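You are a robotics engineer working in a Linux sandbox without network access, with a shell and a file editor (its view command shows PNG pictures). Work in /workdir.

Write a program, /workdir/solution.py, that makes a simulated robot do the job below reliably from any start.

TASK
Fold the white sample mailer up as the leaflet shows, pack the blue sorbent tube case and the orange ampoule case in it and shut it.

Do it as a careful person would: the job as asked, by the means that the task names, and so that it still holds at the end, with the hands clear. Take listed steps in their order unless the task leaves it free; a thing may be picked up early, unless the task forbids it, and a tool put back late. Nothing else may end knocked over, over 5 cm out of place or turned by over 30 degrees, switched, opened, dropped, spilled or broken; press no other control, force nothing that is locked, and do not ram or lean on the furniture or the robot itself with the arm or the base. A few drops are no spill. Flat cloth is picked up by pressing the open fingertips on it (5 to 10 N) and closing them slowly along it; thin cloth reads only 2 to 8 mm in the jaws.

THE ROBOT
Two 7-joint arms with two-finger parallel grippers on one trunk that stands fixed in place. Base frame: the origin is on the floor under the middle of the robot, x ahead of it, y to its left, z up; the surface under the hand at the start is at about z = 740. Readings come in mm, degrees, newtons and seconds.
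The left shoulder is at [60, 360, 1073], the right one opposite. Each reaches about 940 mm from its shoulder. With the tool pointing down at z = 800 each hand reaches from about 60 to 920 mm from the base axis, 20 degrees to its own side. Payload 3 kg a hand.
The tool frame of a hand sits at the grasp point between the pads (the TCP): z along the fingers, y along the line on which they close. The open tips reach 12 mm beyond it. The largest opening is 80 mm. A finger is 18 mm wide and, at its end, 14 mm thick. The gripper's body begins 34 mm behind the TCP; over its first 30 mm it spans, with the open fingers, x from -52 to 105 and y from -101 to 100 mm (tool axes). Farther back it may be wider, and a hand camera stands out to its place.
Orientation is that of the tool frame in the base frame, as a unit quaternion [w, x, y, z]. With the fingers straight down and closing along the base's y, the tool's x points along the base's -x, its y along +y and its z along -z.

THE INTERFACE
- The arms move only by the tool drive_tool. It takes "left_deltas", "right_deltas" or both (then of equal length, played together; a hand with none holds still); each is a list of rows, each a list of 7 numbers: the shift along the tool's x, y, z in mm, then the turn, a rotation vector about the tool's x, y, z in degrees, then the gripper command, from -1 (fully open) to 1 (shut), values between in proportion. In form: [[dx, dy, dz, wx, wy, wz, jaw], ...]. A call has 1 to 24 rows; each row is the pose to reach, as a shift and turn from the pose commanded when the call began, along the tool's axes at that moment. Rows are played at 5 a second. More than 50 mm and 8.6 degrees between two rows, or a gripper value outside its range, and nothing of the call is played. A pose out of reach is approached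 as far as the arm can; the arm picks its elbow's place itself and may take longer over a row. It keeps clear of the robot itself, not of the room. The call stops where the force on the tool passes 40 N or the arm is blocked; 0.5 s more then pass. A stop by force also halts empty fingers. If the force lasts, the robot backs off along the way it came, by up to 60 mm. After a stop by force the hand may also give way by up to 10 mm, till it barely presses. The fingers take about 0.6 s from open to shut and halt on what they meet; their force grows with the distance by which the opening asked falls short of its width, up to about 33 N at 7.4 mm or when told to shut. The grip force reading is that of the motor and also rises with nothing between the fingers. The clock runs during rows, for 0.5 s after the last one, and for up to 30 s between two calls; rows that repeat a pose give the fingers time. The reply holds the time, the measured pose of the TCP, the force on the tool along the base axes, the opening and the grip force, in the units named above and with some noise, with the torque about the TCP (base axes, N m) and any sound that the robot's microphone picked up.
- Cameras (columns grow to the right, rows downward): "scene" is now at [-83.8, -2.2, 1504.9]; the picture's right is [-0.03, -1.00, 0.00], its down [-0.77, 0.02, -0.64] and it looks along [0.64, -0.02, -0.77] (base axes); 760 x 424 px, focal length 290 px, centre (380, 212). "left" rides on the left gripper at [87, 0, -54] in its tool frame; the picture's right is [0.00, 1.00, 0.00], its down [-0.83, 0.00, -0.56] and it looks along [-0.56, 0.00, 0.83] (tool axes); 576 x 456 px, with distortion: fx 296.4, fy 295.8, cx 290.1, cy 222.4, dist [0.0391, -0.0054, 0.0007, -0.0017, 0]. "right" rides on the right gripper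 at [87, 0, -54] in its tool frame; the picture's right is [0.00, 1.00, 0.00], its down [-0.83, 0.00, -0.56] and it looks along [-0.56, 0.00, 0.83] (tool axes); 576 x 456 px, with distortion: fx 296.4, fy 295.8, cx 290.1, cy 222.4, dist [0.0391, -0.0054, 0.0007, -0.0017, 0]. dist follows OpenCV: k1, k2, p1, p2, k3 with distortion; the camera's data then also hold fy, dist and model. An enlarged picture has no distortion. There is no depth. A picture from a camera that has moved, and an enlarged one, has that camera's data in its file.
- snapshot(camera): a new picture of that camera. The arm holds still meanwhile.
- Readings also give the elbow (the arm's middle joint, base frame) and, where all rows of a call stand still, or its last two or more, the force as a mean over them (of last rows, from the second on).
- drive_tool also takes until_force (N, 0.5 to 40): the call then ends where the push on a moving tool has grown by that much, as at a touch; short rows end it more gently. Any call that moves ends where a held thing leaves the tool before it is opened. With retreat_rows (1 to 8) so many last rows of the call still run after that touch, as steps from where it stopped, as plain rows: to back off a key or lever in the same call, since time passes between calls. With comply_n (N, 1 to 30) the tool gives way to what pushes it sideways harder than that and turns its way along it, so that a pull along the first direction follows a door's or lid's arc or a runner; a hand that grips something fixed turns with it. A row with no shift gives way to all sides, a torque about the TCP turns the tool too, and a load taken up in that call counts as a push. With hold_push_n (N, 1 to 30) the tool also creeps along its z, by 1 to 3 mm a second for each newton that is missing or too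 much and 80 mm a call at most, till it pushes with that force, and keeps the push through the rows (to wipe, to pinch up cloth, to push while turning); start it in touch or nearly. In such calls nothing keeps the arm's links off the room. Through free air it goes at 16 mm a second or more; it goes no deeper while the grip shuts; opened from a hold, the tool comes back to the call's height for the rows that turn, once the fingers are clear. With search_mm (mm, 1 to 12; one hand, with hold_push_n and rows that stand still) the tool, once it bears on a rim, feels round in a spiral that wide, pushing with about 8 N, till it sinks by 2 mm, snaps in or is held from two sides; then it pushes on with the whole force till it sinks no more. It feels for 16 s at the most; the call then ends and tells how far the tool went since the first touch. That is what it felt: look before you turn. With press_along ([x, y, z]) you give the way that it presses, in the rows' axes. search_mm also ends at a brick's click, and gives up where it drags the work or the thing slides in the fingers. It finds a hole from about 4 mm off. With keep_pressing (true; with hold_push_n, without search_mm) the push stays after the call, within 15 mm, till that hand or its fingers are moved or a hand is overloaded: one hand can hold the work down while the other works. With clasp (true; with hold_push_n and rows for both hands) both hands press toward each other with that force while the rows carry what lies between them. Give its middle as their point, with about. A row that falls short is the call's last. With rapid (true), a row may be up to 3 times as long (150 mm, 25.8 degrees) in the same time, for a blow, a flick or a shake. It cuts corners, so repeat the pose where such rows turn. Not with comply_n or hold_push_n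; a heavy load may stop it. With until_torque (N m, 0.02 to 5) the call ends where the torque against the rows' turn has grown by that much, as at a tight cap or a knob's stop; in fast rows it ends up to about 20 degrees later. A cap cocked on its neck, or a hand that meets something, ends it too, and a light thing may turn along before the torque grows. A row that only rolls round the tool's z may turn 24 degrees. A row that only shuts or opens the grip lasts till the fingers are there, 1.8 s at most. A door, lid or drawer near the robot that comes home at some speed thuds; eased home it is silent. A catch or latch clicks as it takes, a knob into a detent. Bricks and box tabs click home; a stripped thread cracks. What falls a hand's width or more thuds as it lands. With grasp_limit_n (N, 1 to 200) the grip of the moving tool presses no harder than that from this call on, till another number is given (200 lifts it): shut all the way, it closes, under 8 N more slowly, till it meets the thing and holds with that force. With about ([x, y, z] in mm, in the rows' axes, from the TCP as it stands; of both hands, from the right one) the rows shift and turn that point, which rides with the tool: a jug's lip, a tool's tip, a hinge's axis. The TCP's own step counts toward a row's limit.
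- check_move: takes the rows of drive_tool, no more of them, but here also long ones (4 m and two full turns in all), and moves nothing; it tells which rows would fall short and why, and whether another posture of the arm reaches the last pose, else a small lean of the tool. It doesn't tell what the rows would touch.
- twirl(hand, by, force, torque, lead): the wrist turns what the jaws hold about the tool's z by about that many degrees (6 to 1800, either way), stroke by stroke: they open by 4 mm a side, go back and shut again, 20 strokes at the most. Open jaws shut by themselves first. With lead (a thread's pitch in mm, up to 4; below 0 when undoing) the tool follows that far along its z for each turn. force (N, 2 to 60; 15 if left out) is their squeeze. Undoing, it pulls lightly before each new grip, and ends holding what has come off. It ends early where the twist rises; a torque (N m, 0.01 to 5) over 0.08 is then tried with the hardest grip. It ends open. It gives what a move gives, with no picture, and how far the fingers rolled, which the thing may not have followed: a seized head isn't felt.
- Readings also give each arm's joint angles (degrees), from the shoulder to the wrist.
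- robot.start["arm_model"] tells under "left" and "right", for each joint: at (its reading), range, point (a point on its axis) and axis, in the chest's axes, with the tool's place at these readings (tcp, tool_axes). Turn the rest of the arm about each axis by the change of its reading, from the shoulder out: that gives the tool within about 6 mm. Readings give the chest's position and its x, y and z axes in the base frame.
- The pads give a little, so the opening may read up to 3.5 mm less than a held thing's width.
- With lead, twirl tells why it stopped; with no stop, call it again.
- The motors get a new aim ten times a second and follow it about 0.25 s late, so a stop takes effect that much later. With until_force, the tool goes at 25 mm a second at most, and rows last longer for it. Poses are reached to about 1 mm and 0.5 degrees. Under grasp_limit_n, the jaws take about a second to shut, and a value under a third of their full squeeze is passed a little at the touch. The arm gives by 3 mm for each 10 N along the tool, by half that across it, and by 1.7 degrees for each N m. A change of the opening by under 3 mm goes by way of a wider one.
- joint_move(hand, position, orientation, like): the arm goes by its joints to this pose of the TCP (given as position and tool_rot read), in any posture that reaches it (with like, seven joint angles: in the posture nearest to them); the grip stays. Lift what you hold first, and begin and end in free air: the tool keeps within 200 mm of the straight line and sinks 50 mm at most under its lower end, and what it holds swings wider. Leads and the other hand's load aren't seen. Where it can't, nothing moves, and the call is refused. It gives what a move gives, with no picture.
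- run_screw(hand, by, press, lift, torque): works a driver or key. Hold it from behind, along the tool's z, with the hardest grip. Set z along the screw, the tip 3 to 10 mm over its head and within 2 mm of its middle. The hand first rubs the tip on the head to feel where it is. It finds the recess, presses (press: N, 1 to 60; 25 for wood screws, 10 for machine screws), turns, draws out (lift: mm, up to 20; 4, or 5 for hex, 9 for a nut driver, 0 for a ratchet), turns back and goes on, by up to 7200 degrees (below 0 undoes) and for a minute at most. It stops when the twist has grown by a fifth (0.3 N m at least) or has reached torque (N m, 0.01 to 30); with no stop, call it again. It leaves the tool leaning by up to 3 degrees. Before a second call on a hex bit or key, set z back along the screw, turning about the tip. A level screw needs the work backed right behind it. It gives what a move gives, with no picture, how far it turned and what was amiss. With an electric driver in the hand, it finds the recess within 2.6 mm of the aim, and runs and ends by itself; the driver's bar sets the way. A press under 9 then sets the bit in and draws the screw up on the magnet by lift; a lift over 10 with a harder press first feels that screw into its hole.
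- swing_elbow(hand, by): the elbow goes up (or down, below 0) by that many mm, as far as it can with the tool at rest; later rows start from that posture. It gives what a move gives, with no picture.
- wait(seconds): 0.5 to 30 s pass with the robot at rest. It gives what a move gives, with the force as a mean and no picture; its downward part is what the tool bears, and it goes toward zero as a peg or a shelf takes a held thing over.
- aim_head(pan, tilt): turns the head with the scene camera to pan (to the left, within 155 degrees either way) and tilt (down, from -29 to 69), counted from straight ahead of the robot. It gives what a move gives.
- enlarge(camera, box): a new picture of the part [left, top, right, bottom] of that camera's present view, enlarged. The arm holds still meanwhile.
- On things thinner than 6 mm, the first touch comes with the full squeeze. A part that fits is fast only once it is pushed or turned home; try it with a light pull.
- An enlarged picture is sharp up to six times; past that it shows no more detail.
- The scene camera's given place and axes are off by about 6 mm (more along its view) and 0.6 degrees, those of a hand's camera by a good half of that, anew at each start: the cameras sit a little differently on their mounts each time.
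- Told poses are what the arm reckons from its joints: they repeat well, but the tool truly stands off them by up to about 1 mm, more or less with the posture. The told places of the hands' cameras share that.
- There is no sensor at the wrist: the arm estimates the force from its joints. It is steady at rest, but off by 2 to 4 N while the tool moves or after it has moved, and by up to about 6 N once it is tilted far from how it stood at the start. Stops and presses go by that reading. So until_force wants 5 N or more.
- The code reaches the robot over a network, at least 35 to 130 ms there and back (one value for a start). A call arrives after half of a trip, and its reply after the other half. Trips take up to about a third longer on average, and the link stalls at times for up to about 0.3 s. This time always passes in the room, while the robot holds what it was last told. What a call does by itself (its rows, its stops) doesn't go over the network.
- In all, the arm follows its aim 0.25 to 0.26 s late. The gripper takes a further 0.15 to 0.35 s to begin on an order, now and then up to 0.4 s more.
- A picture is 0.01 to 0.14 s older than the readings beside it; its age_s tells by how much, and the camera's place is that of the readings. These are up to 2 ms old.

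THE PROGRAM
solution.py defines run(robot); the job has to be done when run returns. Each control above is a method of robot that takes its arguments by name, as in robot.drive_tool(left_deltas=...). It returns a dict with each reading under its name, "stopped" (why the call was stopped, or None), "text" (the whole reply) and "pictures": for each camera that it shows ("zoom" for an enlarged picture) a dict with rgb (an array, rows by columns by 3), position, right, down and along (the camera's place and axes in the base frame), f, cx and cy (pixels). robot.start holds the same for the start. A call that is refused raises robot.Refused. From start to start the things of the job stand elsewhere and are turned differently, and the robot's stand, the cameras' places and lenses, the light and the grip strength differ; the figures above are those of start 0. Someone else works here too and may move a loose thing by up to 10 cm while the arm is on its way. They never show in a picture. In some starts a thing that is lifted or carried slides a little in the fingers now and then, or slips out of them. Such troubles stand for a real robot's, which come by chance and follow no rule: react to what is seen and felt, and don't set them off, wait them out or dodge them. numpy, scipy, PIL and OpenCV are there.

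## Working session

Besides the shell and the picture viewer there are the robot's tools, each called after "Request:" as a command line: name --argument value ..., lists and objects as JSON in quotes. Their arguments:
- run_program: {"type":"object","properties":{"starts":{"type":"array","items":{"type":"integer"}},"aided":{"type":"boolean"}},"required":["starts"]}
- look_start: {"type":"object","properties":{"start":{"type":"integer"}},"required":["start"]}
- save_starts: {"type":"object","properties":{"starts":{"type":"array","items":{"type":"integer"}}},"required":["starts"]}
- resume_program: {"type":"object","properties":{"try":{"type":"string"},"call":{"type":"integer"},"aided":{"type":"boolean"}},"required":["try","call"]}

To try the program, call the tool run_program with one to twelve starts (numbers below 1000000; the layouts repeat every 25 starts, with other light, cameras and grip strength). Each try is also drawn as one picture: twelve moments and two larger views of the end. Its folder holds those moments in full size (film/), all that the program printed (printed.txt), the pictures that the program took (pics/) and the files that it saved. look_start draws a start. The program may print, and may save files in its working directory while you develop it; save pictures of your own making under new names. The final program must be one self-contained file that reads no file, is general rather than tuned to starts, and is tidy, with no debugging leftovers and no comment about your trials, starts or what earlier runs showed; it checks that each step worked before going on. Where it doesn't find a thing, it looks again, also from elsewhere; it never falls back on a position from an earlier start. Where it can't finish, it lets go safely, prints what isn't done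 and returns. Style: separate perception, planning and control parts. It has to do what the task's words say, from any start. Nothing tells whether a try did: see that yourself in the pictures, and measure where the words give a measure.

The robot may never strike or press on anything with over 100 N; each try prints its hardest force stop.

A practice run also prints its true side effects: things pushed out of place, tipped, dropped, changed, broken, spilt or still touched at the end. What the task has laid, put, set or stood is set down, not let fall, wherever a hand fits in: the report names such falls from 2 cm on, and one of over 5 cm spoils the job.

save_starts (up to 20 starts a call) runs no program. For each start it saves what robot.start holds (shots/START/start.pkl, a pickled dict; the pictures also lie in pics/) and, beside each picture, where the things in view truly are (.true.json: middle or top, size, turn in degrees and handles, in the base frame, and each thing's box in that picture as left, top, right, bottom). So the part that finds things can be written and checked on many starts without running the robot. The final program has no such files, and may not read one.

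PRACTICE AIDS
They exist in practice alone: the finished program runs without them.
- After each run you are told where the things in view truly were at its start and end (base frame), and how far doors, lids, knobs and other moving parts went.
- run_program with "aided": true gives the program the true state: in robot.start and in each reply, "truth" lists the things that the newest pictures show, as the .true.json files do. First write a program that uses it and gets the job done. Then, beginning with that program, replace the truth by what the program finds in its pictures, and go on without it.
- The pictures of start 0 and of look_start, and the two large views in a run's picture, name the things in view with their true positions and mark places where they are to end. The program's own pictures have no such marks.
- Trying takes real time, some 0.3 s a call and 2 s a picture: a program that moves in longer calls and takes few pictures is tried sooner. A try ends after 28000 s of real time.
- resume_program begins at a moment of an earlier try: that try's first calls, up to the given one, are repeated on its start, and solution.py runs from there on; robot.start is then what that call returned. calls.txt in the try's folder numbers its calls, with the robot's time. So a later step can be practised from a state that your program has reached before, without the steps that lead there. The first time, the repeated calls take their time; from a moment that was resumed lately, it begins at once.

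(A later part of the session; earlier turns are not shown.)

```bash
cd /workdir; cat src/b_see.py src/c_hands.py
```

```text
# ---------------------------------------------------------------- perception

class View:
    """An undistorted picture with its camera; `offset` is how that really sits on its mount (mm, degrees)."""

    def __init__(self, picture, offset):
        self.picture, self.offset = picture, offset
        self.rgb = np.asarray(picture['rgb'], np.float32)
        smooth = cv2.GaussianBlur(self.rgb, (0, 0), 1.0) + 4.0
        self.hue = np.log(smooth[..., 2] / smooth[..., 0])
        self.red = cv2.GaussianBlur(self.rgb[..., 0], (0, 0), 0.7)
        hues = self.hue[(self.hue > -0.35) & (self.hue < 1.0) & (smooth[..., 2] > 60)]
        card, table = 0.0, 0.55
        for _ in range(5):
            low = hues < (card + table) / 2
            if 100 < low.sum() < len(hues) - 100:
                card, table = np.median(hues[low]), np.median(hues[~low])
        self.blue = (self.hue - card) / (table - card)
        self.table_red = np.median(self.red[np.abs(self.blue - 1) < 0.4])
        self.table = ((self.blue > 0.45) & (self.blue < 2.0)).astype(np.float32)
        self.card = ((np.abs(self.blue + 0.05) < 0.5) & (self.red > 0.9 * self.table_red)).astype(np.float32)

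    def camera(self, offset=None):
        offset = self.offset if offset is None else offset
        axes = np.array([self.picture[name] for name in ('right', 'down', 'along')], float).T
        return self.picture['position'] + axes @ offset[:3], axes @ turn(offset[3:], 1.0)

    def pixels(self, points, offset=None):
        eye, axes = self.camera(offset)
        seen = (points - eye) @ axes
        return seen[..., :2] / np.maximum(seen[..., 2:], 1.0) * self.picture['f'] + (self.picture['cx'], self.picture['cy'])

    def ground(self, pixels, height):
        eye, axes = self.camera()
        rays = np.c_[(pixels - vec(self.picture['cx'], self.picture['cy'])) / self.picture['f'], np.ones(len(pixels))] @ axes.T
        return eye + rays * ((height - eye[2]) / rays[:, 2:])

    @staticmethod
    def sample(image, pixels):
        return ndimage.map_coordinates(image, np.moveaxis(pixels[..., ::-1], -1, 0), order=1)

    def cover(self, shape, box):
        """The part of the picture that the mailer takes up."""
        mask = np.zeros(self.red.shape, np.uint8)
        for corners in shape.corners.values():
            cv2.fillPoly(mask, [np.int32(self.pixels(box.world(corners)) * 16)], 1, shift=4)
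        return mask.astype(np.float32)

    def outline(self, shape, box):
        """Points of the rigid panels that should stand out against the table, with their normals in the picture."""
        eye, cover, points, normals = box.local(self.camera()[0]), self.cover(shape, box), [], []
        for name in shape.rigid():
            rim, outward = shape.rim(name)
            facing = shape.normal[name] * np.sign(shape.normal[name] @ (eye - rim[0]))
            rim = rim + facing * CARD / 2
            at = self.pixels(box.world(rim))
            along = self.pixels(box.world(rim + np.cross(outward, facing))) - at
            normal = along[:, ::-1] * (1, -1) / np.linalg.norm(along, axis=1, keepdims=True)
            normal *= np.sign(np.sum(normal * (self.pixels(box.world(rim + outward)) - at), 1, keepdims=True))
            free = sum(self.sample(cover, at + normal * step) for step in (4, 8)) == 0
            points.append(rim[free])
            normals.append(normal[free])
        return np.vstack(points), np.vstack(normals)

    def edges(self, shape, box, span):
        """Where those points are met as a step from card to table, at most `span` pixels from where expected."""
        points, normals = self.outline(shape, box)
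        at, steps = self.pixels(box.world(points)), np.arange(-span - 1, span + 1.1, 0.5)
        red = self.sample(self.red, at[:, None] + normals[:, None] * steps[:, None])
        fall = np.maximum(red[:, :-2] - red[:, 2:], 0)
        for k, step in enumerate(steps[1:-1]):
            fall[:, k] *= (self.sample(self.card, at + normals * (step - 4)) > 0.5)
            fall[:, k] *= (self.sample(self.table, at + normals * (step + 6)) > 0.5)
        near = np.abs(steps[1:-1] - steps[1:-1][fall.argmax(1), None]) <= 1.5
        weight = fall ** 2 * near
        found = fall.max(1) > 0.05 * self.table_red
        shift = (weight @ steps[1:-1])[found] / weight.sum(1)[found]
        return points[found], normals[found], at[found] + normals[found] * shift[:, None]

    def agreement(self, shape, box):
        """The share of the outline that is seen where it should be."""
        return len(self.edges(shape, box, 1.5)[0]) / max(1, len(self.outline(shape, box)[0]))


def search_mailer(view, shape, guess, shift, swing):
    """The place within `shift` mm and `swing` degrees of a guess at which card and table match the picture best."""
    inner = np.vstack([shape.inside(name) for name in shape.rigid()])[::2]
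    outer = []
    for name in shape.rigid():
        rim, outward = shape.rim(name, 14.0)
        outer.append((rim + 12 * outward) * (1, 1, 0))
    outer = np.vstack(outer)
    outer = outer[view.sample(ndimage.maximum_filter(view.cover(shape, guess), 5), view.pixels(guess.world(outer))) == 0]
    points = np.vstack([inner, outer])
    weights = np.r_[np.full(len(inner), 1 / len(inner)), np.full(len(outer), -1 / len(outer))]
    image = cv2.GaussianBlur(view.card - view.table, (0, 0), 2.0)
    for step, angle in ((16.0, 6.0), (4.0, 1.5), (1.0, 0.5)):
        line = np.arange(-np.ceil(shift / step), np.ceil(shift / step) + 1) * step
        places = guess.o + np.stack(np.meshgrid(line, line, [0.0]), -1).reshape(-1, 3)
        best = []
        for yaw in guess.yaw + np.arange(-np.ceil(swing / angle), np.ceil(swing / angle) + 1) * angle:
            scores = view.sample(image, view.pixels(places[:, None] + points @ turn(Z, yaw).T)) @ weights
            best.append((scores.max(), *places[scores.argmax(), :2], yaw))
        guess, shift, swing = Frame(*max(best)[1:]), step, angle
    return guess


def fit_mailer(view, shape, box):
    """Draws a near guess onto the edges in the picture."""
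    for span in (5.0, 3.0, 2.0):
        points, normals, met = view.edges(shape, box, span)

        def misses(change):
            return np.r_[np.sum((view.pixels(box.moved(*change[:2], 0, change[2]).world(points)) - met) * normals, 1),
                         change * (0.2, 0.2, 0.4)]
        change = least_squares(misses, np.zeros(3), loss='cauchy', f_scale=0.7).x
        box = box.moved(*change[:2], 0, change[2])
    return box


def fit_cameras(scene, hand_views, box):
    """How the scene camera sits on its mount, and where the flat blank lies, from views taken all round it."""
    flat, views = Shape(), [scene, *hand_views]
    places = [box] + [search_mailer(view, flat, box, 32, 6) for view in hand_views]
    matches = [view.edges(flat, fit_mailer(view, flat, place), 2.0) for view, place in zip(views, places)]
    spread = np.r_[[6.0] * 3, [0.6] * 3, [3.5] * 3, [0.35] * 3]

    def misses(guess):
        place, offsets = Frame(*guess[:3]), [guess[3:9]] + [guess[9:]] * len(hand_views)
        return np.concatenate([np.sum((view.pixels(place.world(points), offset) - met) * normals, 1)
                               for view, (points, normals, met), offset in zip(views, matches, offsets)]
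                              + [guess[3:] / spread])
    guess = least_squares(misses, np.r_[box.o[:2], box.yaw, np.zeros(12)], loss='soft_l1', f_scale=1.0).x
    return Frame(*guess[:3]), guess[3:9], guess[9:]
SHOULDER = {'left': vec(60, 360, 1073), 'right': vec(60, -360, 1073)}
REST = {'left': Pose((430, 330, 1040), DOWN, 80), 'right': Pose((430, -480, 1040), DOWN, 80)}
TRAVEL_Z = 1010.0


def between(start, end, step=45.0, swing=8.0):
    """Rows on the straight way from one pose to another."""
    spin = Rotation.from_matrix(start.R.T @ end.R).as_rotvec()
    count = int(max(1, np.ceil(np.linalg.norm(end.p - start.p) / step),
                    np.ceil(np.degrees(np.linalg.norm(spin)) / swing)))
    return [Pose(start.p + (end.p - start.p) * k / count,
                 start.R @ Rotation.from_rotvec(spin * k / count).as_matrix(), end.gap)
            for k in range(1, count + 1)]


def wrist_angles(hand, pose):
    """Heading, lean and roll, with the heading counted within the range of the wrist."""
    angles = attitude_angles(pose.R)
    reach = pose.p - 200.0 * pose.R[:, 2] - SHOULDER[hand]
    middle = 180.0 + np.degrees(np.arctan2(reach[1], reach[0])) + (45.0 if hand == 'right' else -45.0)
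    angles[0] = wrap(angles[0], middle)
    return angles


class Hands:
    """Drives the arms through lists of poses and keeps track of what was commanded."""

    def __init__(self, robot):
        self.robot, self.reply = robot, robot.start
        self.at = {hand: self.measured(hand) for hand in HANDS}

    def measured(self, hand):
        w, x, y, z = self.reply[hand + '_tool_rot']
        return Pose(self.reply[hand + '_position'], Rotation.from_quat([x, y, z, w]).as_matrix(),
                    min(80.0, self.reply[hand + '_finger_gap']))

    def force(self, hand):
        return np.array(self.reply[hand + '_force'], float)

    def gap(self, hand):
        return self.reply[hand + '_finger_gap']

    def play(self, paths, **options):
        """Plays rows for one or both hands; tells whether they ran to their end."""
        count = max(len(rows) for rows in paths.values())
        paths = {hand: rows + rows[-1:] * (count - len(rows)) for hand, rows in paths.items()}
        for first in range(0, count, 24):
            part = {hand: rows[first:first + 24] for hand, rows in paths.items()}
            deltas = {hand + '_deltas': [self._delta(self.at[hand], row) for row in rows]
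                      for hand, rows in part.items()}
            self.reply = self.robot.drive_tool(**deltas, **options)
            whole = True
            for hand, rows in part.items():
                self.at[hand] = rows[-1]
                if self.reply['stopped'] or f'{hand} hand out of reach' in self.reply['text']:
                    self.at[hand] = self.measured(hand).opened(rows[-1].gap)
                    whole = False
            if not whole:
                return False
        return True

    @staticmethod
    def _delta(start, row):
        spin = Rotation.from_matrix(start.R.T @ row.R).as_rotvec(degrees=True)
        jaw = np.clip(1.0 - row.gap / 40.0, -1.0, 1.0)
        return [float(value) for value in (*(start.R.T @ (row.p - start.p)), *spin, jaw)]

    def rows(self, hand, poses, step=45.0, swing=8.0):
        rows, last = [], self.at[hand]
        for pose in poses:
            rows += between(last, pose, step, swing)
            last = pose
        return rows

    def move(self, hand, *poses, step=45.0, swing=8.0):
        rows = self.rows(hand, poses, step, swing)
        while rows:
            part, rows = rows[:24], rows[24:]
            if not self.play({hand: part}):
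                stop = re.search(r'row (\d+).*held thing left', self.reply['stopped'] or '')
                if not stop:
                    raise Trouble(f'the {hand} arm was stopped ({self.reply["stopped"] or "out of reach"})')
                rows = self.rows(hand, part[int(stop.group(1)):] + rows, step, swing)

    def grip(self, hand, gap):
        self.move(hand, *[self.at[hand].opened(gap)] * 4)
        return self.gap(hand)

    def wait(self, seconds):
        self.reply = self.robot.wait(seconds=seconds)

    def route(self, hand, goal, height=TRAVEL_Z):
        """Up, across and down to `goal`, turning the way that the wrist allows."""
        start = self.at[hand]
        high = start.shifted(Z * max(0.0, height - start.p[2]))
        over = goal.shifted(Z * max(0.0, height - goal.p[2]))
        first, last = wrist_angles(hand, high), wrist_angles(hand, over)
        knots = [(high.p, first), (over.p, last)]
        if np.linalg.norm(over.p - high.p) > 200:
            knots[1:1] = [(high.p + (over.p - high.p) * part, (first + (last - first) * spin) * vec(1, 0, 0))
                          for part, spin in ((0.2, 0.1), (0.8, 0.9))]
        across = []
        for (p0, a0), (p1, a1) in zip(knots, knots[1:]):
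            count = int(max(1, np.ceil(np.linalg.norm(p1 - p0) / 45.0), np.ceil(np.linalg.norm(a1 - a0) / 7.5)))
            across += [Pose(p0 + (p1 - p0) * k / count, attitude(*(a0 + (a1 - a0) * k / count)), goal.gap)
                       for k in range(1, count + 1)]
        return [high, *across, goal]

    def travel(self, hand, goal, height=TRAVEL_Z):
        self.move(hand, *self.route(hand, goal, height))

    def rest(self, hand):
        self.travel(hand, REST[hand])
```

```bash
cd /workdir; cat src/d_moves.py src/x_dev.py
```

```text
CARD = 2.8
TIP = 8.9
SLOT_U = 86.75


def slot_pose(box, side, way, height, lean=-25.0):
    return box.pose((side * SLOT_U - way * 0.9 * np.sign(lean), 0, height), attitude(90 - 90 * way, lean), 43.5,
                    (np.sign(lean) * TIP, 0, 12))


def slide_blank(hands, hand, box, goal, side, way, lean=-25.0):
    hands.travel(hand, slot_pose(box, side, way, 12, lean), 900)
    hands.move(hand, slot_pose(box, side, way, -2, lean), step=4)
    count = int(max(abs(goal.yaw - box.yaw) / 5, np.linalg.norm(goal.o - box.o) / 10)) + 1
    hands.move(hand, *[slot_pose(box.toward(goal, k / count), side, way, -2, lean) for k in range(1, count + 1)])
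    hands.move(hand, slot_pose(goal, side, way, 10, lean), step=5)


def floor_pose(box, v, lean, height):
    """Open fingers on the floor panel, leaning toward +v."""
    return box.pose((0, v, height), attitude(90, lean), 80, (TIP, 0, 12))


def press_floor(hands, hand, box, v, lean):
    hands.travel(hand, floor_pose(box, v, lean, 12), 900)
    hands.move(hand, floor_pose(box, v, lean, -9), step=4)


def edge_pose(box, length, u, angle, inset, thick, depth, lean, roll=0.0, twist=0.0):
    """A fingertip at the free edge of the flap that hinges at v = -54, raised by `angle`."""
    reach, under = length - inset, CARD / 2 - thick
    point = (u, -54 - reach * cosd(angle) - under * sind(angle), CARD / 2 + reach * sind(angle) - under * cosd(angle))
    pose = box.pose(point, attitude(-90, lean, roll) @ turn(Z, twist), 40, (-TIP, -u, 12 - depth))
    return Pose(pose.p, pose.R @ turn(Z, 180), 40) if length > 100 else pose


def walk_under(hands, hand, box, length, push):
    """One finger rubs the edge up, the other steps under it and leans in."""
    def step(u, rise, depth, lean, roll, twist):
        return edge_pose(box, length, u, rise * 58.5 / length, push, min(rise / 7, 2), depth, lean, roll, twist)
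    start = edge_pose(box, length, 34, 0, -8, 0, 0, 0, 0, -3)
    hands.travel(hand, start.shifted(Z * 12), 900)
    hands.move(hand, start, step=4)
    hands.note('down', box)
    hands.move(hand, step(34, 0, 0, 0, 0, -3), step=2)
    hands.note('push', box)
    hands.move(hand, *[step(34, rise, 0, 0, 0.85 * rise, -3) for rise in (1, 3, 5, 7)])
    hands.note('lift', box)
    hands.move(hand, step(34, 7, 0, 0, 6, -1.5), step(34, 7, 0, 0, 6, 0))
    hands.move(hand, step(-34, 7, 7.1, 0, 6, 1.5), step(-34, 7, 7.1, 0, 6, 3))
    hands.move(hand, *[step(-34, rise, 7.1, lean, roll, twist)
                 for rise, lean, roll, twist in ((8, 3, 3, 3), (10, 8, 0, 3), (13, 14, 0, 1.5), (16, 20, 0, 0))])
    hands.note('lean', box)
    return 16 * 58.5 / length


def raise_front(hands, box):
    def arc(*angles):
        return [edge_pose(box, 58.5, 0, a, 8, 0, 0, 20) for a in angles]
    press_floor(hands, 'right', box, 10, 20)
    box = hands.see(box)
    start = walk_under(hands, 'left', box, 58.5, 3)
    away = edge_pose(box, 58.5, 0, 45, -8, 0, 8, 20)
    hands.move('left', *[edge_pose(box, 58.5, -34, a, 2, 2, 7.1, 20) for a in np.arange(start + 4, 61, 5)],
               *arc(*range(70, 106, 5), 90, 75), away)
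    hands.move('right', hands.at['right'].shifted(Z * 15), step=5)
    hands.move('right', floor_pose(box, 95, 15, 12))
    hands.move('right', floor_pose(box, 95, 15, -4), step=4)
    hands.note('second hold', box, True)
    hands.move('left', edge_pose(box, 58.5, -34, 50, 2, 2, 7.1, 20), edge_pose(box, 58.5, -34, 60, 2, 2, 7.1, 20),
               *arc(*range(70, 146, 5)))
    hands.wait(8)
    hands.note('145', box, True)
    hands.move('left', *arc(*range(135, 74, -10)), arc(70)[0].shifted(box.R @ vec(0, -15, 30)))
    hands.move('right', hands.at['right'].shifted(Z * 15), step=5)
    hands.note('front up', box, True)


def flap_pose(box, side, height):
    return box.pose((side * 178, 0, height), attitude(90 - 90 * side, 20), 60, (TIP, 0, 12))


def lid_push_pose(box, angle, reach=198.0):
    point = (0, 54 + reach * cosd(angle) + 1.4 * sind(angle), CARD / 2 + reach * sind(angle) - 1.4 * cosd(angle))
    return box.pose(point, attitude(-90, -np.clip(105 - angle, 28, 58)), 40, (TIP, 0, 12))


def crease_back(hands, box):
    hands.move('right', *[lid_push_pose(box, a) for a in range(114, 131, 4)],
               *[lid_push_pose(box, 130 + (198 - reach) / 20, reach) for reach in range(190, 69, -10)])
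    hands.note('slid', box, True)
    hands.move('right', *[lid_push_pose(box, a, 70) for a in range(138, 153, 2)])
    hands.note('152', box, True)
    hands.wait(20)
    hands.note('held', box, True)
    hands.move('right', *[lid_push_pose(box, a, 70 + (152 - a) * 2.7) for a in range(150, 104, -5)],
               *[lid_push_pose(box, a) for a in range(100, 79, -5)])
    hands.move('left', hands.at['left'].shifted(Z * 15), step=5)
    hands.note('back up', box, True)


def raise_back(hands, box):
    back = box.moved(yaw=180)
    hands.travel('right', edge_pose(back, 215.5, 0, 0, -8, 0, 0, 0).shifted(Z * 120), 880)
    press_floor(hands, 'left', back, 10, 15)
    box = hands.see(box)
    back = box.moved(yaw=180)
    start = walk_under(hands, 'right', back, 215.5, 2.0)
    hands.move('right', *[edge_pose(back, 215.5, -34, a, 1, 1, 7.1, lean)
                          for a, lean in zip(np.linspace(start, 10, 7)[1:], np.linspace(20, 58, 7)[1:])])
    hands.note('leaning', box, True)
    hands.move('right', edge_pose(back, 215.5, -34, 10, 1, 1, 22, 58), step=4)
    hands.note('under', box, True)
    for part in (range(11, 36, 3), range(39, 80, 4)):
        hands.move('right', *[lid_push_pose(box, a, np.interp(a, (10, 35), (195, 198))) for a in part])
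        hands.note(part[-1], box, True)
    hands.move('right', *[lid_push_pose(box, a) for a in range(71, 22, -8)])
    hands.move('left', hands.at['left'].shifted(Z * 15), step=5)
    hands.note('free', box, True)
    hands.travel('left', flap_pose(box, 1, 12), 880)
    hands.move('left', flap_pose(box, 1, -6), step=4)
    hands.note('held', box, True)
    hands.move('right', *[lid_push_pose(box, a) for a in range(29, 112, 4)])
    crease_back(hands, box)


SIDE = {'left': -1, 'right': 1}
STAND = 88.0


def sided(hand, heading, lean=0.0, roll=0.0):
    """An attitude given for the right hand, mirrored for the left."""
    return attitude(heading, lean, roll) if hand == 'right' else attitude(180 - heading, lean, -roll)


def touch_pose(box, point, normal, R, gap=0.0, finger=0):
    """The foremost corner of the shut tips, or of one finger, at `point` of a face with this normal."""
    half, into = vec(TIP, 7.0 if finger else 14.0, 0), -normal @ R
    spot = half * np.tanh(3 * into)
    spot += into * (np.abs(into) @ half - into @ spot) + vec(0, finger * (gap / 2 + 7), 12)
    return box.pose(point + normal * CARD / 2, R, gap, spot)


def wall_pose(box, hand, gap, stand=STAND, u=60.0, lean=20.0, reach=33.0):
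    """Fingers astride the front wall, on the hand's own side."""
    point = (SIDE[hand] * u, -54 - reach * cosd(stand), CARD / 2 + reach * sind(stand))
    return box.pose(point, turn(X, 90 - stand) @ sided(hand, 0, lean), gap)


def pinch_front(hands, hand, box, **place):
    hands.travel(hand, wall_pose(box, hand, 36, **place).shifted(Z * 50), 990)
    hands.move(hand, wall_pose(box, hand, 36, **place), step=15)
    shut_on_wall(hands, hand)


def shut_on_wall(hands, hand):
    if not 1.0 < hands.grip(hand, 0) < 6.0:
        raise Trouble('the front wall is not in the fingers')


def hold_front(hands, hand, box, **place):
    pinch_front(hands, hand, box, **place)
    hands.move(hand, wall_pose(box.moved(z=-2), hand, 0, **place))


def carry(hands, hand, box, goal):
    place = dict(u=-30.0, lean=0.0)
    pinch_front(hands, hand, box, **place)
    count = int(max(abs(goal.yaw - box.yaw) / 5, np.linalg.norm(goal.o - box.o) / 12)) + 1
    frames = [box.toward(goal, k / count) for k in range(count + 1)]
    hands.move(hand, *[wall_pose(frame.moved(z=1), hand, 0, **place) for frame in frames], wall_pose(goal, hand, 0, **place))
    hands.grip(hand, 30)
    hands.move(hand, wall_pose(goal, hand, 30), step=25, swing=5)
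    shut_on_wall(hands, hand)
    hands.move(hand, wall_pose(goal.moved(z=-2), hand, 0))


def let_go(hands, hand):
    hands.move(hand, hands.at[hand].shifted(Z * 2))
    hands.grip(hand, 30)
    hands.move(hand, hands.at[hand].shifted(Z * 60), step=15)


def stand_off(hands, hand, box):
    """Up out of the box and out to the side, where the hand can turn clear of the lid."""
    here, R = box.local(hands.at[hand].p), hands.at[hand].R
    up = vec(here[0], min(here[1], -20), max(here[2], 100))
    hands.move(hand, *[Pose(box.world(p), R, hands.at[hand].gap) for p in (up, vec(SIDE[hand] * 200, -20, 140))])


def ear_pose(box, hand, wall, stand, angle, R, height, gap=0.0, reach=35.0):
    """The shut tips on the outside of an ear of the front (-1) or back (1) wall."""
    side, tilt = SIDE[hand], turn(X, wall * (stand - 90))
    point = vec(side * 90, wall * 54, CARD / 2) + tilt @ vec(side * reach * cosd(angle), -wall * reach * sind(angle), height)
    return touch_pose(box, point, tilt @ vec(side * sind(angle), wall * cosd(angle), 0), R, gap, side if gap else 0)


def fold_front_ear(hands, hand, box):
    def arc(angles):
        return [ear_pose(box, hand, -1, STAND, a, sided(hand, 270, 0, -15), height=30) for a in angles]
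    hands.travel(hand, arc([-25])[0], 900)
    hands.move(hand, *arc(range(-10, 151, 10)))
    hands.note('ear', box, True)
    hands.wait(8)
    hands.move(hand, *arc(range(135, 74, -15)))
    stand_off(hands, hand, box)
    hands.note('front ear', box, True)


def fold_back_ear(hands, hand, box):
    def beside(angles):
        return [ear_pose(box, hand, 1, 88, a, sided(hand, 180, -54, np.interp(a, (-20, 40), (-10, 0))), 33,
                         np.interp(a, (-10, 50), (80, 32)), np.interp(a, (-45, -10), (42, 35))) for a in angles]

    def above(angles):
        return [ear_pose(box, hand, 1, 85, a, sided(hand, np.interp(a, (80, 120), (268, 260)),
                                                    np.interp(a, (30, 100), (32, 18)),
                                                    np.interp(a, (80, 150), (-8, -1))), 36) for a in angles]
    out = box.R @ vec(SIDE[hand], 0, 0)
    first = beside([-45])[0]
    hands.travel(hand, first.shifted(45 * out), 880)
    hands.move(hand, first, step=15)
    hands.move(hand, *beside(range(-30, 91, 10)))
    hands.note('beside', box, True)
    hands.move(hand, *beside(range(75, 29, -15)))
    hands.move(hand, hands.at[hand].shifted(60 * out))
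    hands.note('free', box, True)
    stand_off(hands, hand, box)
    first = above([28])[0]
    hands.travel(hand, first.shifted(60 * out + box.R @ vec(0, -50, 50)), 880)
    hands.move(hand, first.shifted(box.R @ vec(0, -50, 50)), first.shifted(Z * 35), first, step=15)
    hands.note('behind', box, True)
    hands.move(hand, *above(range(40, 151, 10)))
    hands.note('above', box, True)
    hands.wait(8)
    hands.move(hand, *above(range(135, 74, -15)))
    hands.move(hand, hands.at[hand].shifted(box.R @ vec(0, -30, 50)))
    hands.note('back ear', box, True)


def right_back_wall(hands, hand, box):
    """Presses the back ear down, which pulls the back wall upright."""
    def on_ear(stand, above=0.0):
        point = vec(SIDE[hand] * 91, 54, CARD / 2) + turn(X, stand - 90) @ vec(0, -38, 47.5 + above)
        return box.pose(point, sided(hand, 270, 20), 0, (0, 0, 12))
    hands.move(hand, on_ear(82, 25), on_ear(82, 4), step=15)
    hands.move(hand, *[on_ear(stand) for stand in (84, 87, 90, 92, 92)])
    hands.note('righted', box, True)
    hands.move(hand, on_ear(90, 4), on_ear(90, 12), on_ear(90, 12).shifted(box.R @ vec(0, -20, 40)), step=10)
    hands.note('off', box, True)
    stand_off(hands, hand, box)


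def side_pose(box, hand, angle, R, gap=0.0, reach=105.0):
    """The tips under a side flap that is raised by `angle`."""
    side = SIDE[hand]
    point = vec(side * (93.2 + reach * cosd(angle)), 0, CARD / 2 + reach * sind(angle))
    return touch_pose(box, point, vec(side * sind(angle), 0, -cosd(angle)), R, gap, 0)


def roll_pose(box, hand, angle, roll, gap, reach=40.0):
    """The inner fingertip on an inner wall that has been rolled over by `angle`."""
    side = SIDE[hand]
    normal = vec(side * cosd(angle), 0, sind(angle))
    point = vec(side * (89.8 - reach * sind(angle)), 0, 58 + reach * cosd(angle)) + 3.45 * normal
    return touch_pose(box, point, normal, sided(hand, 270, 0, roll), gap, side)


def astride_pose(box, hand, gap, height, roll=0.0, outer=95.5):
    """The outer pad at the outer wall."""
    side = SIDE[hand]
    return box.pose((side * outer, 0, height), sided(hand, 270, 0, roll), gap, (0, -side * gap / 2, 12))


def fold_side(hands, hand, box):
    side, holder = SIDE[hand], other(hand)
    held = hands.at[holder]
    low = box.pose((side * 200, 0, 12), sided(hand, 180, -48), 0)
    out = box.R @ vec(side, 0, 0)
    hands.travel(hand, low.shifted(45 * out + 10 * Z), 900)
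    tipped = (held.shifted(Z * 2).swung(box.world((0, 54, 0)), box.R[:, 0], -4)
              .swung(box.world((-side * 219, 0, 0)), box.R[:, 1], -side * 6))
    hands.move(holder, tipped, step=10, swing=3)
    hands.move(hand, low, step=15)
    hands.note('under', box, True)
    hands.move(holder, held, step=10, swing=3)
    hands.note('down', box, True)
    beside = sided(hand, 180, -48)
    hands.move(hand, *[side_pose(box, hand, a, beside) for a in range(14, 63, 6)])
    hands.note('62', box, True)
    hands.move(hand, *[side_pose(box, hand, 62, beside @ turn(Z, -side * spin)) for spin in range(6, 91, 7)])
    hands.note('spun', box, True)
    hands.move(hand, *[side_pose(box, hand, a, sided(hand, 270, 0, np.interp(a, (62, 90), (-48, -35)))) for a in range(66, 91, 6)])
    hands.note('90', box, True)
    hands.move(hand, *[roll_pose(box, hand, a, np.interp(a, (0, 90), (-35, -15)), 0, np.interp(a, (0, 90), (45, 40)))
                       for a in range(10, 51, 10)])
    hands.note('50', box, True)
    hands.move(hand, *[roll_pose(box, hand, 50, -24, gap, 42) for gap in (10, 20, 30, 40, 44, 44)])
    hands.move(hand, *[roll_pose(box, hand, a, np.interp(a, (0, 90), (-35, -15)), 44, 40) for a in range(60, 91, 10)])
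    hands.note('flat', box, True)
    hands.move(hand, astride_pose(box, hand, 44, 40, -10, 98), astride_pose(box, hand, 44, 22, 0, 96.5), step=5, swing=3)
    hands.note('down', box, True)
    hands.move(hand, *[astride_pose(box, hand, gap, 18) for gap in (36, 28, 20, 20)],
               *[astride_pose(box, hand, gap, 16, 0, 94.8) for gap in (14, 9, 9)])
    hands.grip(hand, 0)
    hands.note('shut', box, True)
    hands.grip(hand, 30)
    hands.note('open', box, True)
    hands.move(hand, *[astride_pose(box, hand, 30, z, 0, 104.8) for z in (20, 17, 14, 11, 8, 8, 14, 22)])
    hands.note('pressed', box, True)
    hands.move(hand, hands.at[hand].shifted(Z * 60), step=15)
    stand_off(hands, hand, box)


BACK = 87.0
LID, TUCK = 104.7, 51.8


def flank_pose(box, hand, gap):
    """Fingers astride the front end of a finished side wall."""
    return box.pose((SIDE[hand] * 89.8, -32, 42), sided(hand, 270, 25), gap)


def hold_flank(hands, hand, box):
    hands.travel(hand, flank_pose(box, hand, 40).shifted(Z * 50), 960)
    hands.move(hand, flank_pose(box, hand, 40), step=15)
    if not 6.0 < hands.grip(hand, 0) < 12.0:
        raise Trouble('the side wall is not in the fingers')
    hands.move(hand, flank_pose(box.moved(z=-2), hand, 0))


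def fold_wing(hands, hand, box):
    side, tilt = SIDE[hand], turn(X, BACK - 90)
    R = tilt @ sided(hand, 0, 70)

    def at(angle, gap=60.0, reach=36.0):
        point = vec(side * 82.3, 54, CARD / 2) + tilt @ vec(side * reach * cosd(angle), -reach * sind(angle), 112)
        return touch_pose(box, point, tilt @ vec(side * sind(angle), cosd(angle), 0), R, gap, side)

    def astride(gap):
        return box.pose(vec(side * 58, 54, CARD / 2) + tilt @ vec(0, -1.4, 112), R, gap)
    out = box.R @ vec(side, 0, 0)
    hands.travel(hand, at(-25).shifted(50 * out), 900)
    hands.move(hand, at(-25), *[at(a) for a in range(-10, 71, 10)], step=20)
    hands.note('wing 70', box, True)
    hands.move(hand, *[at(a) for a in range(80, 131, 10)])
    hands.note('wing 130', box, True)
    hands.move(hand, astride(50), astride(30))
    hands.grip(hand, 6)
    hands.note('wing flat', box, True)
    hands.wait(2)
    hands.grip(hand, 60)
    hands.move(hand, hands.at[hand].shifted(100 * out), step=15)
    hands.note('wing', box, True)


def lid_point(slope, reach, above=0.0):
    """A point on the lid, which stands at `slope` (0 lies open behind the box, 180 is shut)."""
    return vec(0, 54 + 59 * cosd(BACK) + reach * cosd(slope) + above * sind(slope),
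               CARD / 2 + 59 * sind(BACK) + reach * sind(slope) - above * cosd(slope))


def tuck_pose(box, slope, bend, gap=0.0):
    point = lid_point(slope, LID) + vec(35, 43 * cosd(slope + bend), 43 * sind(slope + bend))
    return box.pose(point, turn(X, slope + bend - 90) @ sided('right', 0, 5), gap)


def open_lid(hands, box):
    hands.travel('right', tuck_pose(box, BACK, 0, 50).shifted(Z * 40), 1020)
    hands.move('right', tuck_pose(box, BACK, 0, 50), step=15)
    hands.grip('right', 0)
    hands.note('tuck held', box, True)
    for part in (range(82, 57, -4), range(54, 41, -4), range(38, 9, -4), range(6, -23, -4)):
        hands.move('right', *[tuck_pose(box, s, BACK - s) for s in part])
        hands.note(part[-1], box, True)
    hands.wait(15)
    hands.move('right', *[tuck_pose(box, s, b) for s, b in zip(np.linspace(-22, 20, 10), np.linspace(108, 68, 10))])
    hands.grip('right', 40)
    hands.move('right', hands.at['right'].shifted(Z * 60), step=15)
    hands.note('lid open', box, True)


def carry_by_flank(hands, box, goal):
    count = int(max(abs(goal.yaw - box.yaw) / 5, np.linalg.norm(goal.o - box.o) / 15)) + 1
    frames = [box.toward(goal, k / count).moved(z=1) for k in range(count + 1)]
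    hands.move('left', *[flank_pose(frame, 'left', 0) for frame in (*frames, goal.moved(z=-2))])


def pack(hands, box, case, width, level):
    heading = wrap(case.yaw, 180) if abs(wrap(case.yaw, 180) - 180) < 90 else wrap(case.yaw + 180, 180)
    grasp = case.pose((0, 0, 10.5), attitude(heading - case.yaw), width + 22)
    hands.travel('left', grasp.shifted(Z * 30), 900)
    hands.move('left', grasp, step=10)
    hands.grip('left', 0)
    hands.note('picked', box)
    place = box.pose((0, 4, max(23.0, level + 10)), sided('left', 0, 0, 7), 0)
    hands.move('left', hands.at['left'].shifted(Z * 30), step=10)
    hands.travel('left', place.shifted(Z * 70), 860)
    hands.move('left', place, place, step=10)
    hands.note('in', box, True)
    hands.grip('left', width + 8)
    hands.note('let go', box, True)
    hands.move('left', hands.at['left'].shifted(Z * 70), step=15)


def press_flank(hands, box):
    pose = box.pose((-94.6, 0, 61.9), sided('left', 0, 40), 64, (1, 0, 12))
    into = box.R @ vec(sind(20), 0, -cosd(20))
    hands.travel('left', pose.shifted(-25 * into), 900)
    hands.move('left', pose.shifted(7 * into), step=5)


def lid_pose(box, slope, reach, front=None, u=15.0, lean=0.0):
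    """The rear fingertip on the back of the lid; the other finger wide open, or at v = `front`."""
    point = lid_point(slope, reach, CARD / 2) + vec(u, 0, 0)
    gap = 80.0 if front is None else point[1] - front
    return box.pose(point, turn(X, min(slope - 90, 0)) @ sided('right', 0, lean), gap, (0, -gap / 2, 12))


def shut_lid(hands, box):
    def on(slope, reach, front=None):
        return lid_pose(box, slope, reach, front)
    first = lid_pose(box, 12, 85, None, 62, 85)
    out = box.R @ vec(1, 0, 0)
    hands.travel('right', lid_pose(box, 90, 85, None, 140, 40), 930)
    hands.move('right', *[lid_pose(box, s, 85, None, 125, np.interp(s, (40, 90), (85, 40))) for s in range(84, 11, -6)])
    hands.move('right', first, step=15)
    hands.note('behind', box, True)
    hands.move('right', *[lid_pose(box, s, 85, None, 62, np.interp(s, (40, 96), (85, 10))) for s in range(16, 53, 4)])
    hands.note(52, box, True)
    hands.move('right', *[lid_pose(box, s, 85, None, 62, np.interp(s, (40, 96), (85, 10))) for s in range(56, 97, 4)])
    hands.note(96, box, True)
    hands.move('right', *[lid_pose(box, s, np.interp(s, (96, 120, 140, 148), (85, 80, 70, 66)), None,
                                   np.interp(s, (100, 132), (62, 15))) for s in range(100, 149, 4)])
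    hands.note(148, box, True)
    hands.move('right', *[on(148, r, f) for r, f in zip(np.linspace(66, 55, 9), np.linspace(-80, -39, 9))], *[on(148, 55, -39)] * 2)
    hands.note('tucked', box, True)
    hands.move('right', *[on(s, 55, np.interp(s, (148, 155, 164), (-39, -42, -46))) for s in range(150, 165, 2)])
    hands.note(164, box, True)
    hands.move('right', *[on(164, 55, f) for f in (-56, -66, -76, -76)])
    hands.move('right', *[on(s, r) for s, r in zip(np.linspace(164, 176, 8), np.linspace(55, 92, 8))])
    hands.note(176, box, True)
    hands.move('right', on(179, 92), on(182, 92), on(182, 92))
    hands.note(182, box, True)
    hands.wait(15)
    hands.move('right', hands.at['right'].shifted(Z * 30), step=5)
    hands.note('shut', box, True)
np.set_printoptions(precision=1, suppress=True, linewidth=200)
SH={'front wall':'F','back wall':'B','lid':'L','tuck flap':'T','left front ear':'lfe','right front ear':'rfe','left back ear':'lbe','right back ear':'rbe','left outer wall':'lo','left wall top':'lt','left inner wall':'li','right outer wall':'ro','right wall top':'rt','right inner wall':'ri','left lid wing':'lw','right lid wing':'rw'}
class Spy:
    def __init__(s,robot): s.r=robot; s.start=robot.start; s.n=0; s.log=[]; s.Refused=robot.Refused; s.t=0
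    def __getattr__(s,name):
        def call(**kw):
            r=getattr(s.r,name)(**kw); s.n+=1; s.t=r.get('t',s.t)
            if name in('drive_tool','wait'):
                s.log.append({k:v for k,v in r.items() if k not in('truth','pictures')}|{'n':s.n})
                for l in r['text'].split('\n'):
                    if l and not l.startswith(('t:','left_','right_','chest','head','left joints allow','right joints allow','stops so')): print('   >',s.n,l[:200])
            return r
        return call
class Dev(Hands):
    known={}
    def look(s,box,zoom=True,cam='scene'):
        if zoom and cam=='scene':
            c=s.robot.start['pictures']['scene'] if 'scene' in (s.robot.start.get('pictures') or {}) else None
            if c is None:
                if not hasattr(s,'c0'): s.c0=s.robot.snapshot(camera='scene')['pictures']['scene']
                c=s.c0
            d=box.o+Z*60-c['position']; z=d@c['along']; x,y=c['cx']+c['f']*(d@c['right'])/z,c['cy']+c['f']*(d@c['down'])/z
            r=s.robot.enlarge(camera='scene',box=[int(x-85),int(y-60),int(x+85),int(y+50)])
        else: r=s.robot.snapshot(camera=cam)
        s.T={t['name'].replace('white sample mailer ',''):t for t in (r.get('truth') or [])}
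        s.known.update({v:s.T[k]['now'] for k,v in SH.items() if k in s.T})
        return s.T
    def frame(s,box):
        T=s.T; m=T.get('white sample mailer')
        if not m: return box
        yaws=[m['yaw']]; 
        for k,a in(('front wall',180),('back wall',0),('right outer wall',90),('left outer wall',-90),('lid',0),('right inner wall',90),('left inner wall',-90)):
            if k in T: yaws+=[wrap(np.degrees(np.arctan2(T[k]['axis'][1],T[k]['axis'][0]))+a,m['yaw'])]*2
        yaw=np.mean(yaws); R=turn(Z,yaw); C=[vec(*m['centre'])]
        for k,p in(('front wall',(0,-54,0)),('back wall',(0,54,0)),('right outer wall',(93.2,0,0)),('left outer wall',(-93.2,0,0))):
            if k in T: C.append(vec(*T[k]['pivot'])-R@vec(*p))
        c=np.mean(C,0); return Frame(c[0],c[1],wrap(yaw,box.yaw))
    def see(s,box):
        s.look(box); return s.frame(box)
    def note(s,tag,box,look=False,cam='scene'):
        t=f"[{s.robot.n}] {tag} t={s.robot.t:.0f} "+' '.join(f"{h[0]}:e{(s.measured(h).p-s.at[h].p)@box.R} F{s.force(h)@box.R} g{s.gap(h):.1f}" for h in HANDS if s.at[h].p[2]<1000)
        if look:
            T=s.look(box,cam=cam); m=T.get('white sample mailer'); f=s.frame(box)
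            t+=f"\n      box {box.local(f.o)[:2]} {f.yaw-box.yaw:.1f} z{m['centre'][2]-741:.0f} tilt{m['tilt']} " if m else '\n      box unseen '
            t+=' '.join(f"{v}={T[k]['now']:.0f}" for k,v in SH.items() if k in T and abs(T[k]['now'])>=1)+' ?'+','.join(v for k,v in SH.items() if k not in T)
        print(t)
def run(robot):
    import pickle
    H=Dev(Spy(robot))
    try: job(H)
    except Trouble as e:
        print('TROUBLE',e); H.note('trouble',getattr(H,'B',Frame(580,-200,-90)),True)
    pickle.dump(H.robot.log,open('log.pkl','wb'))
```

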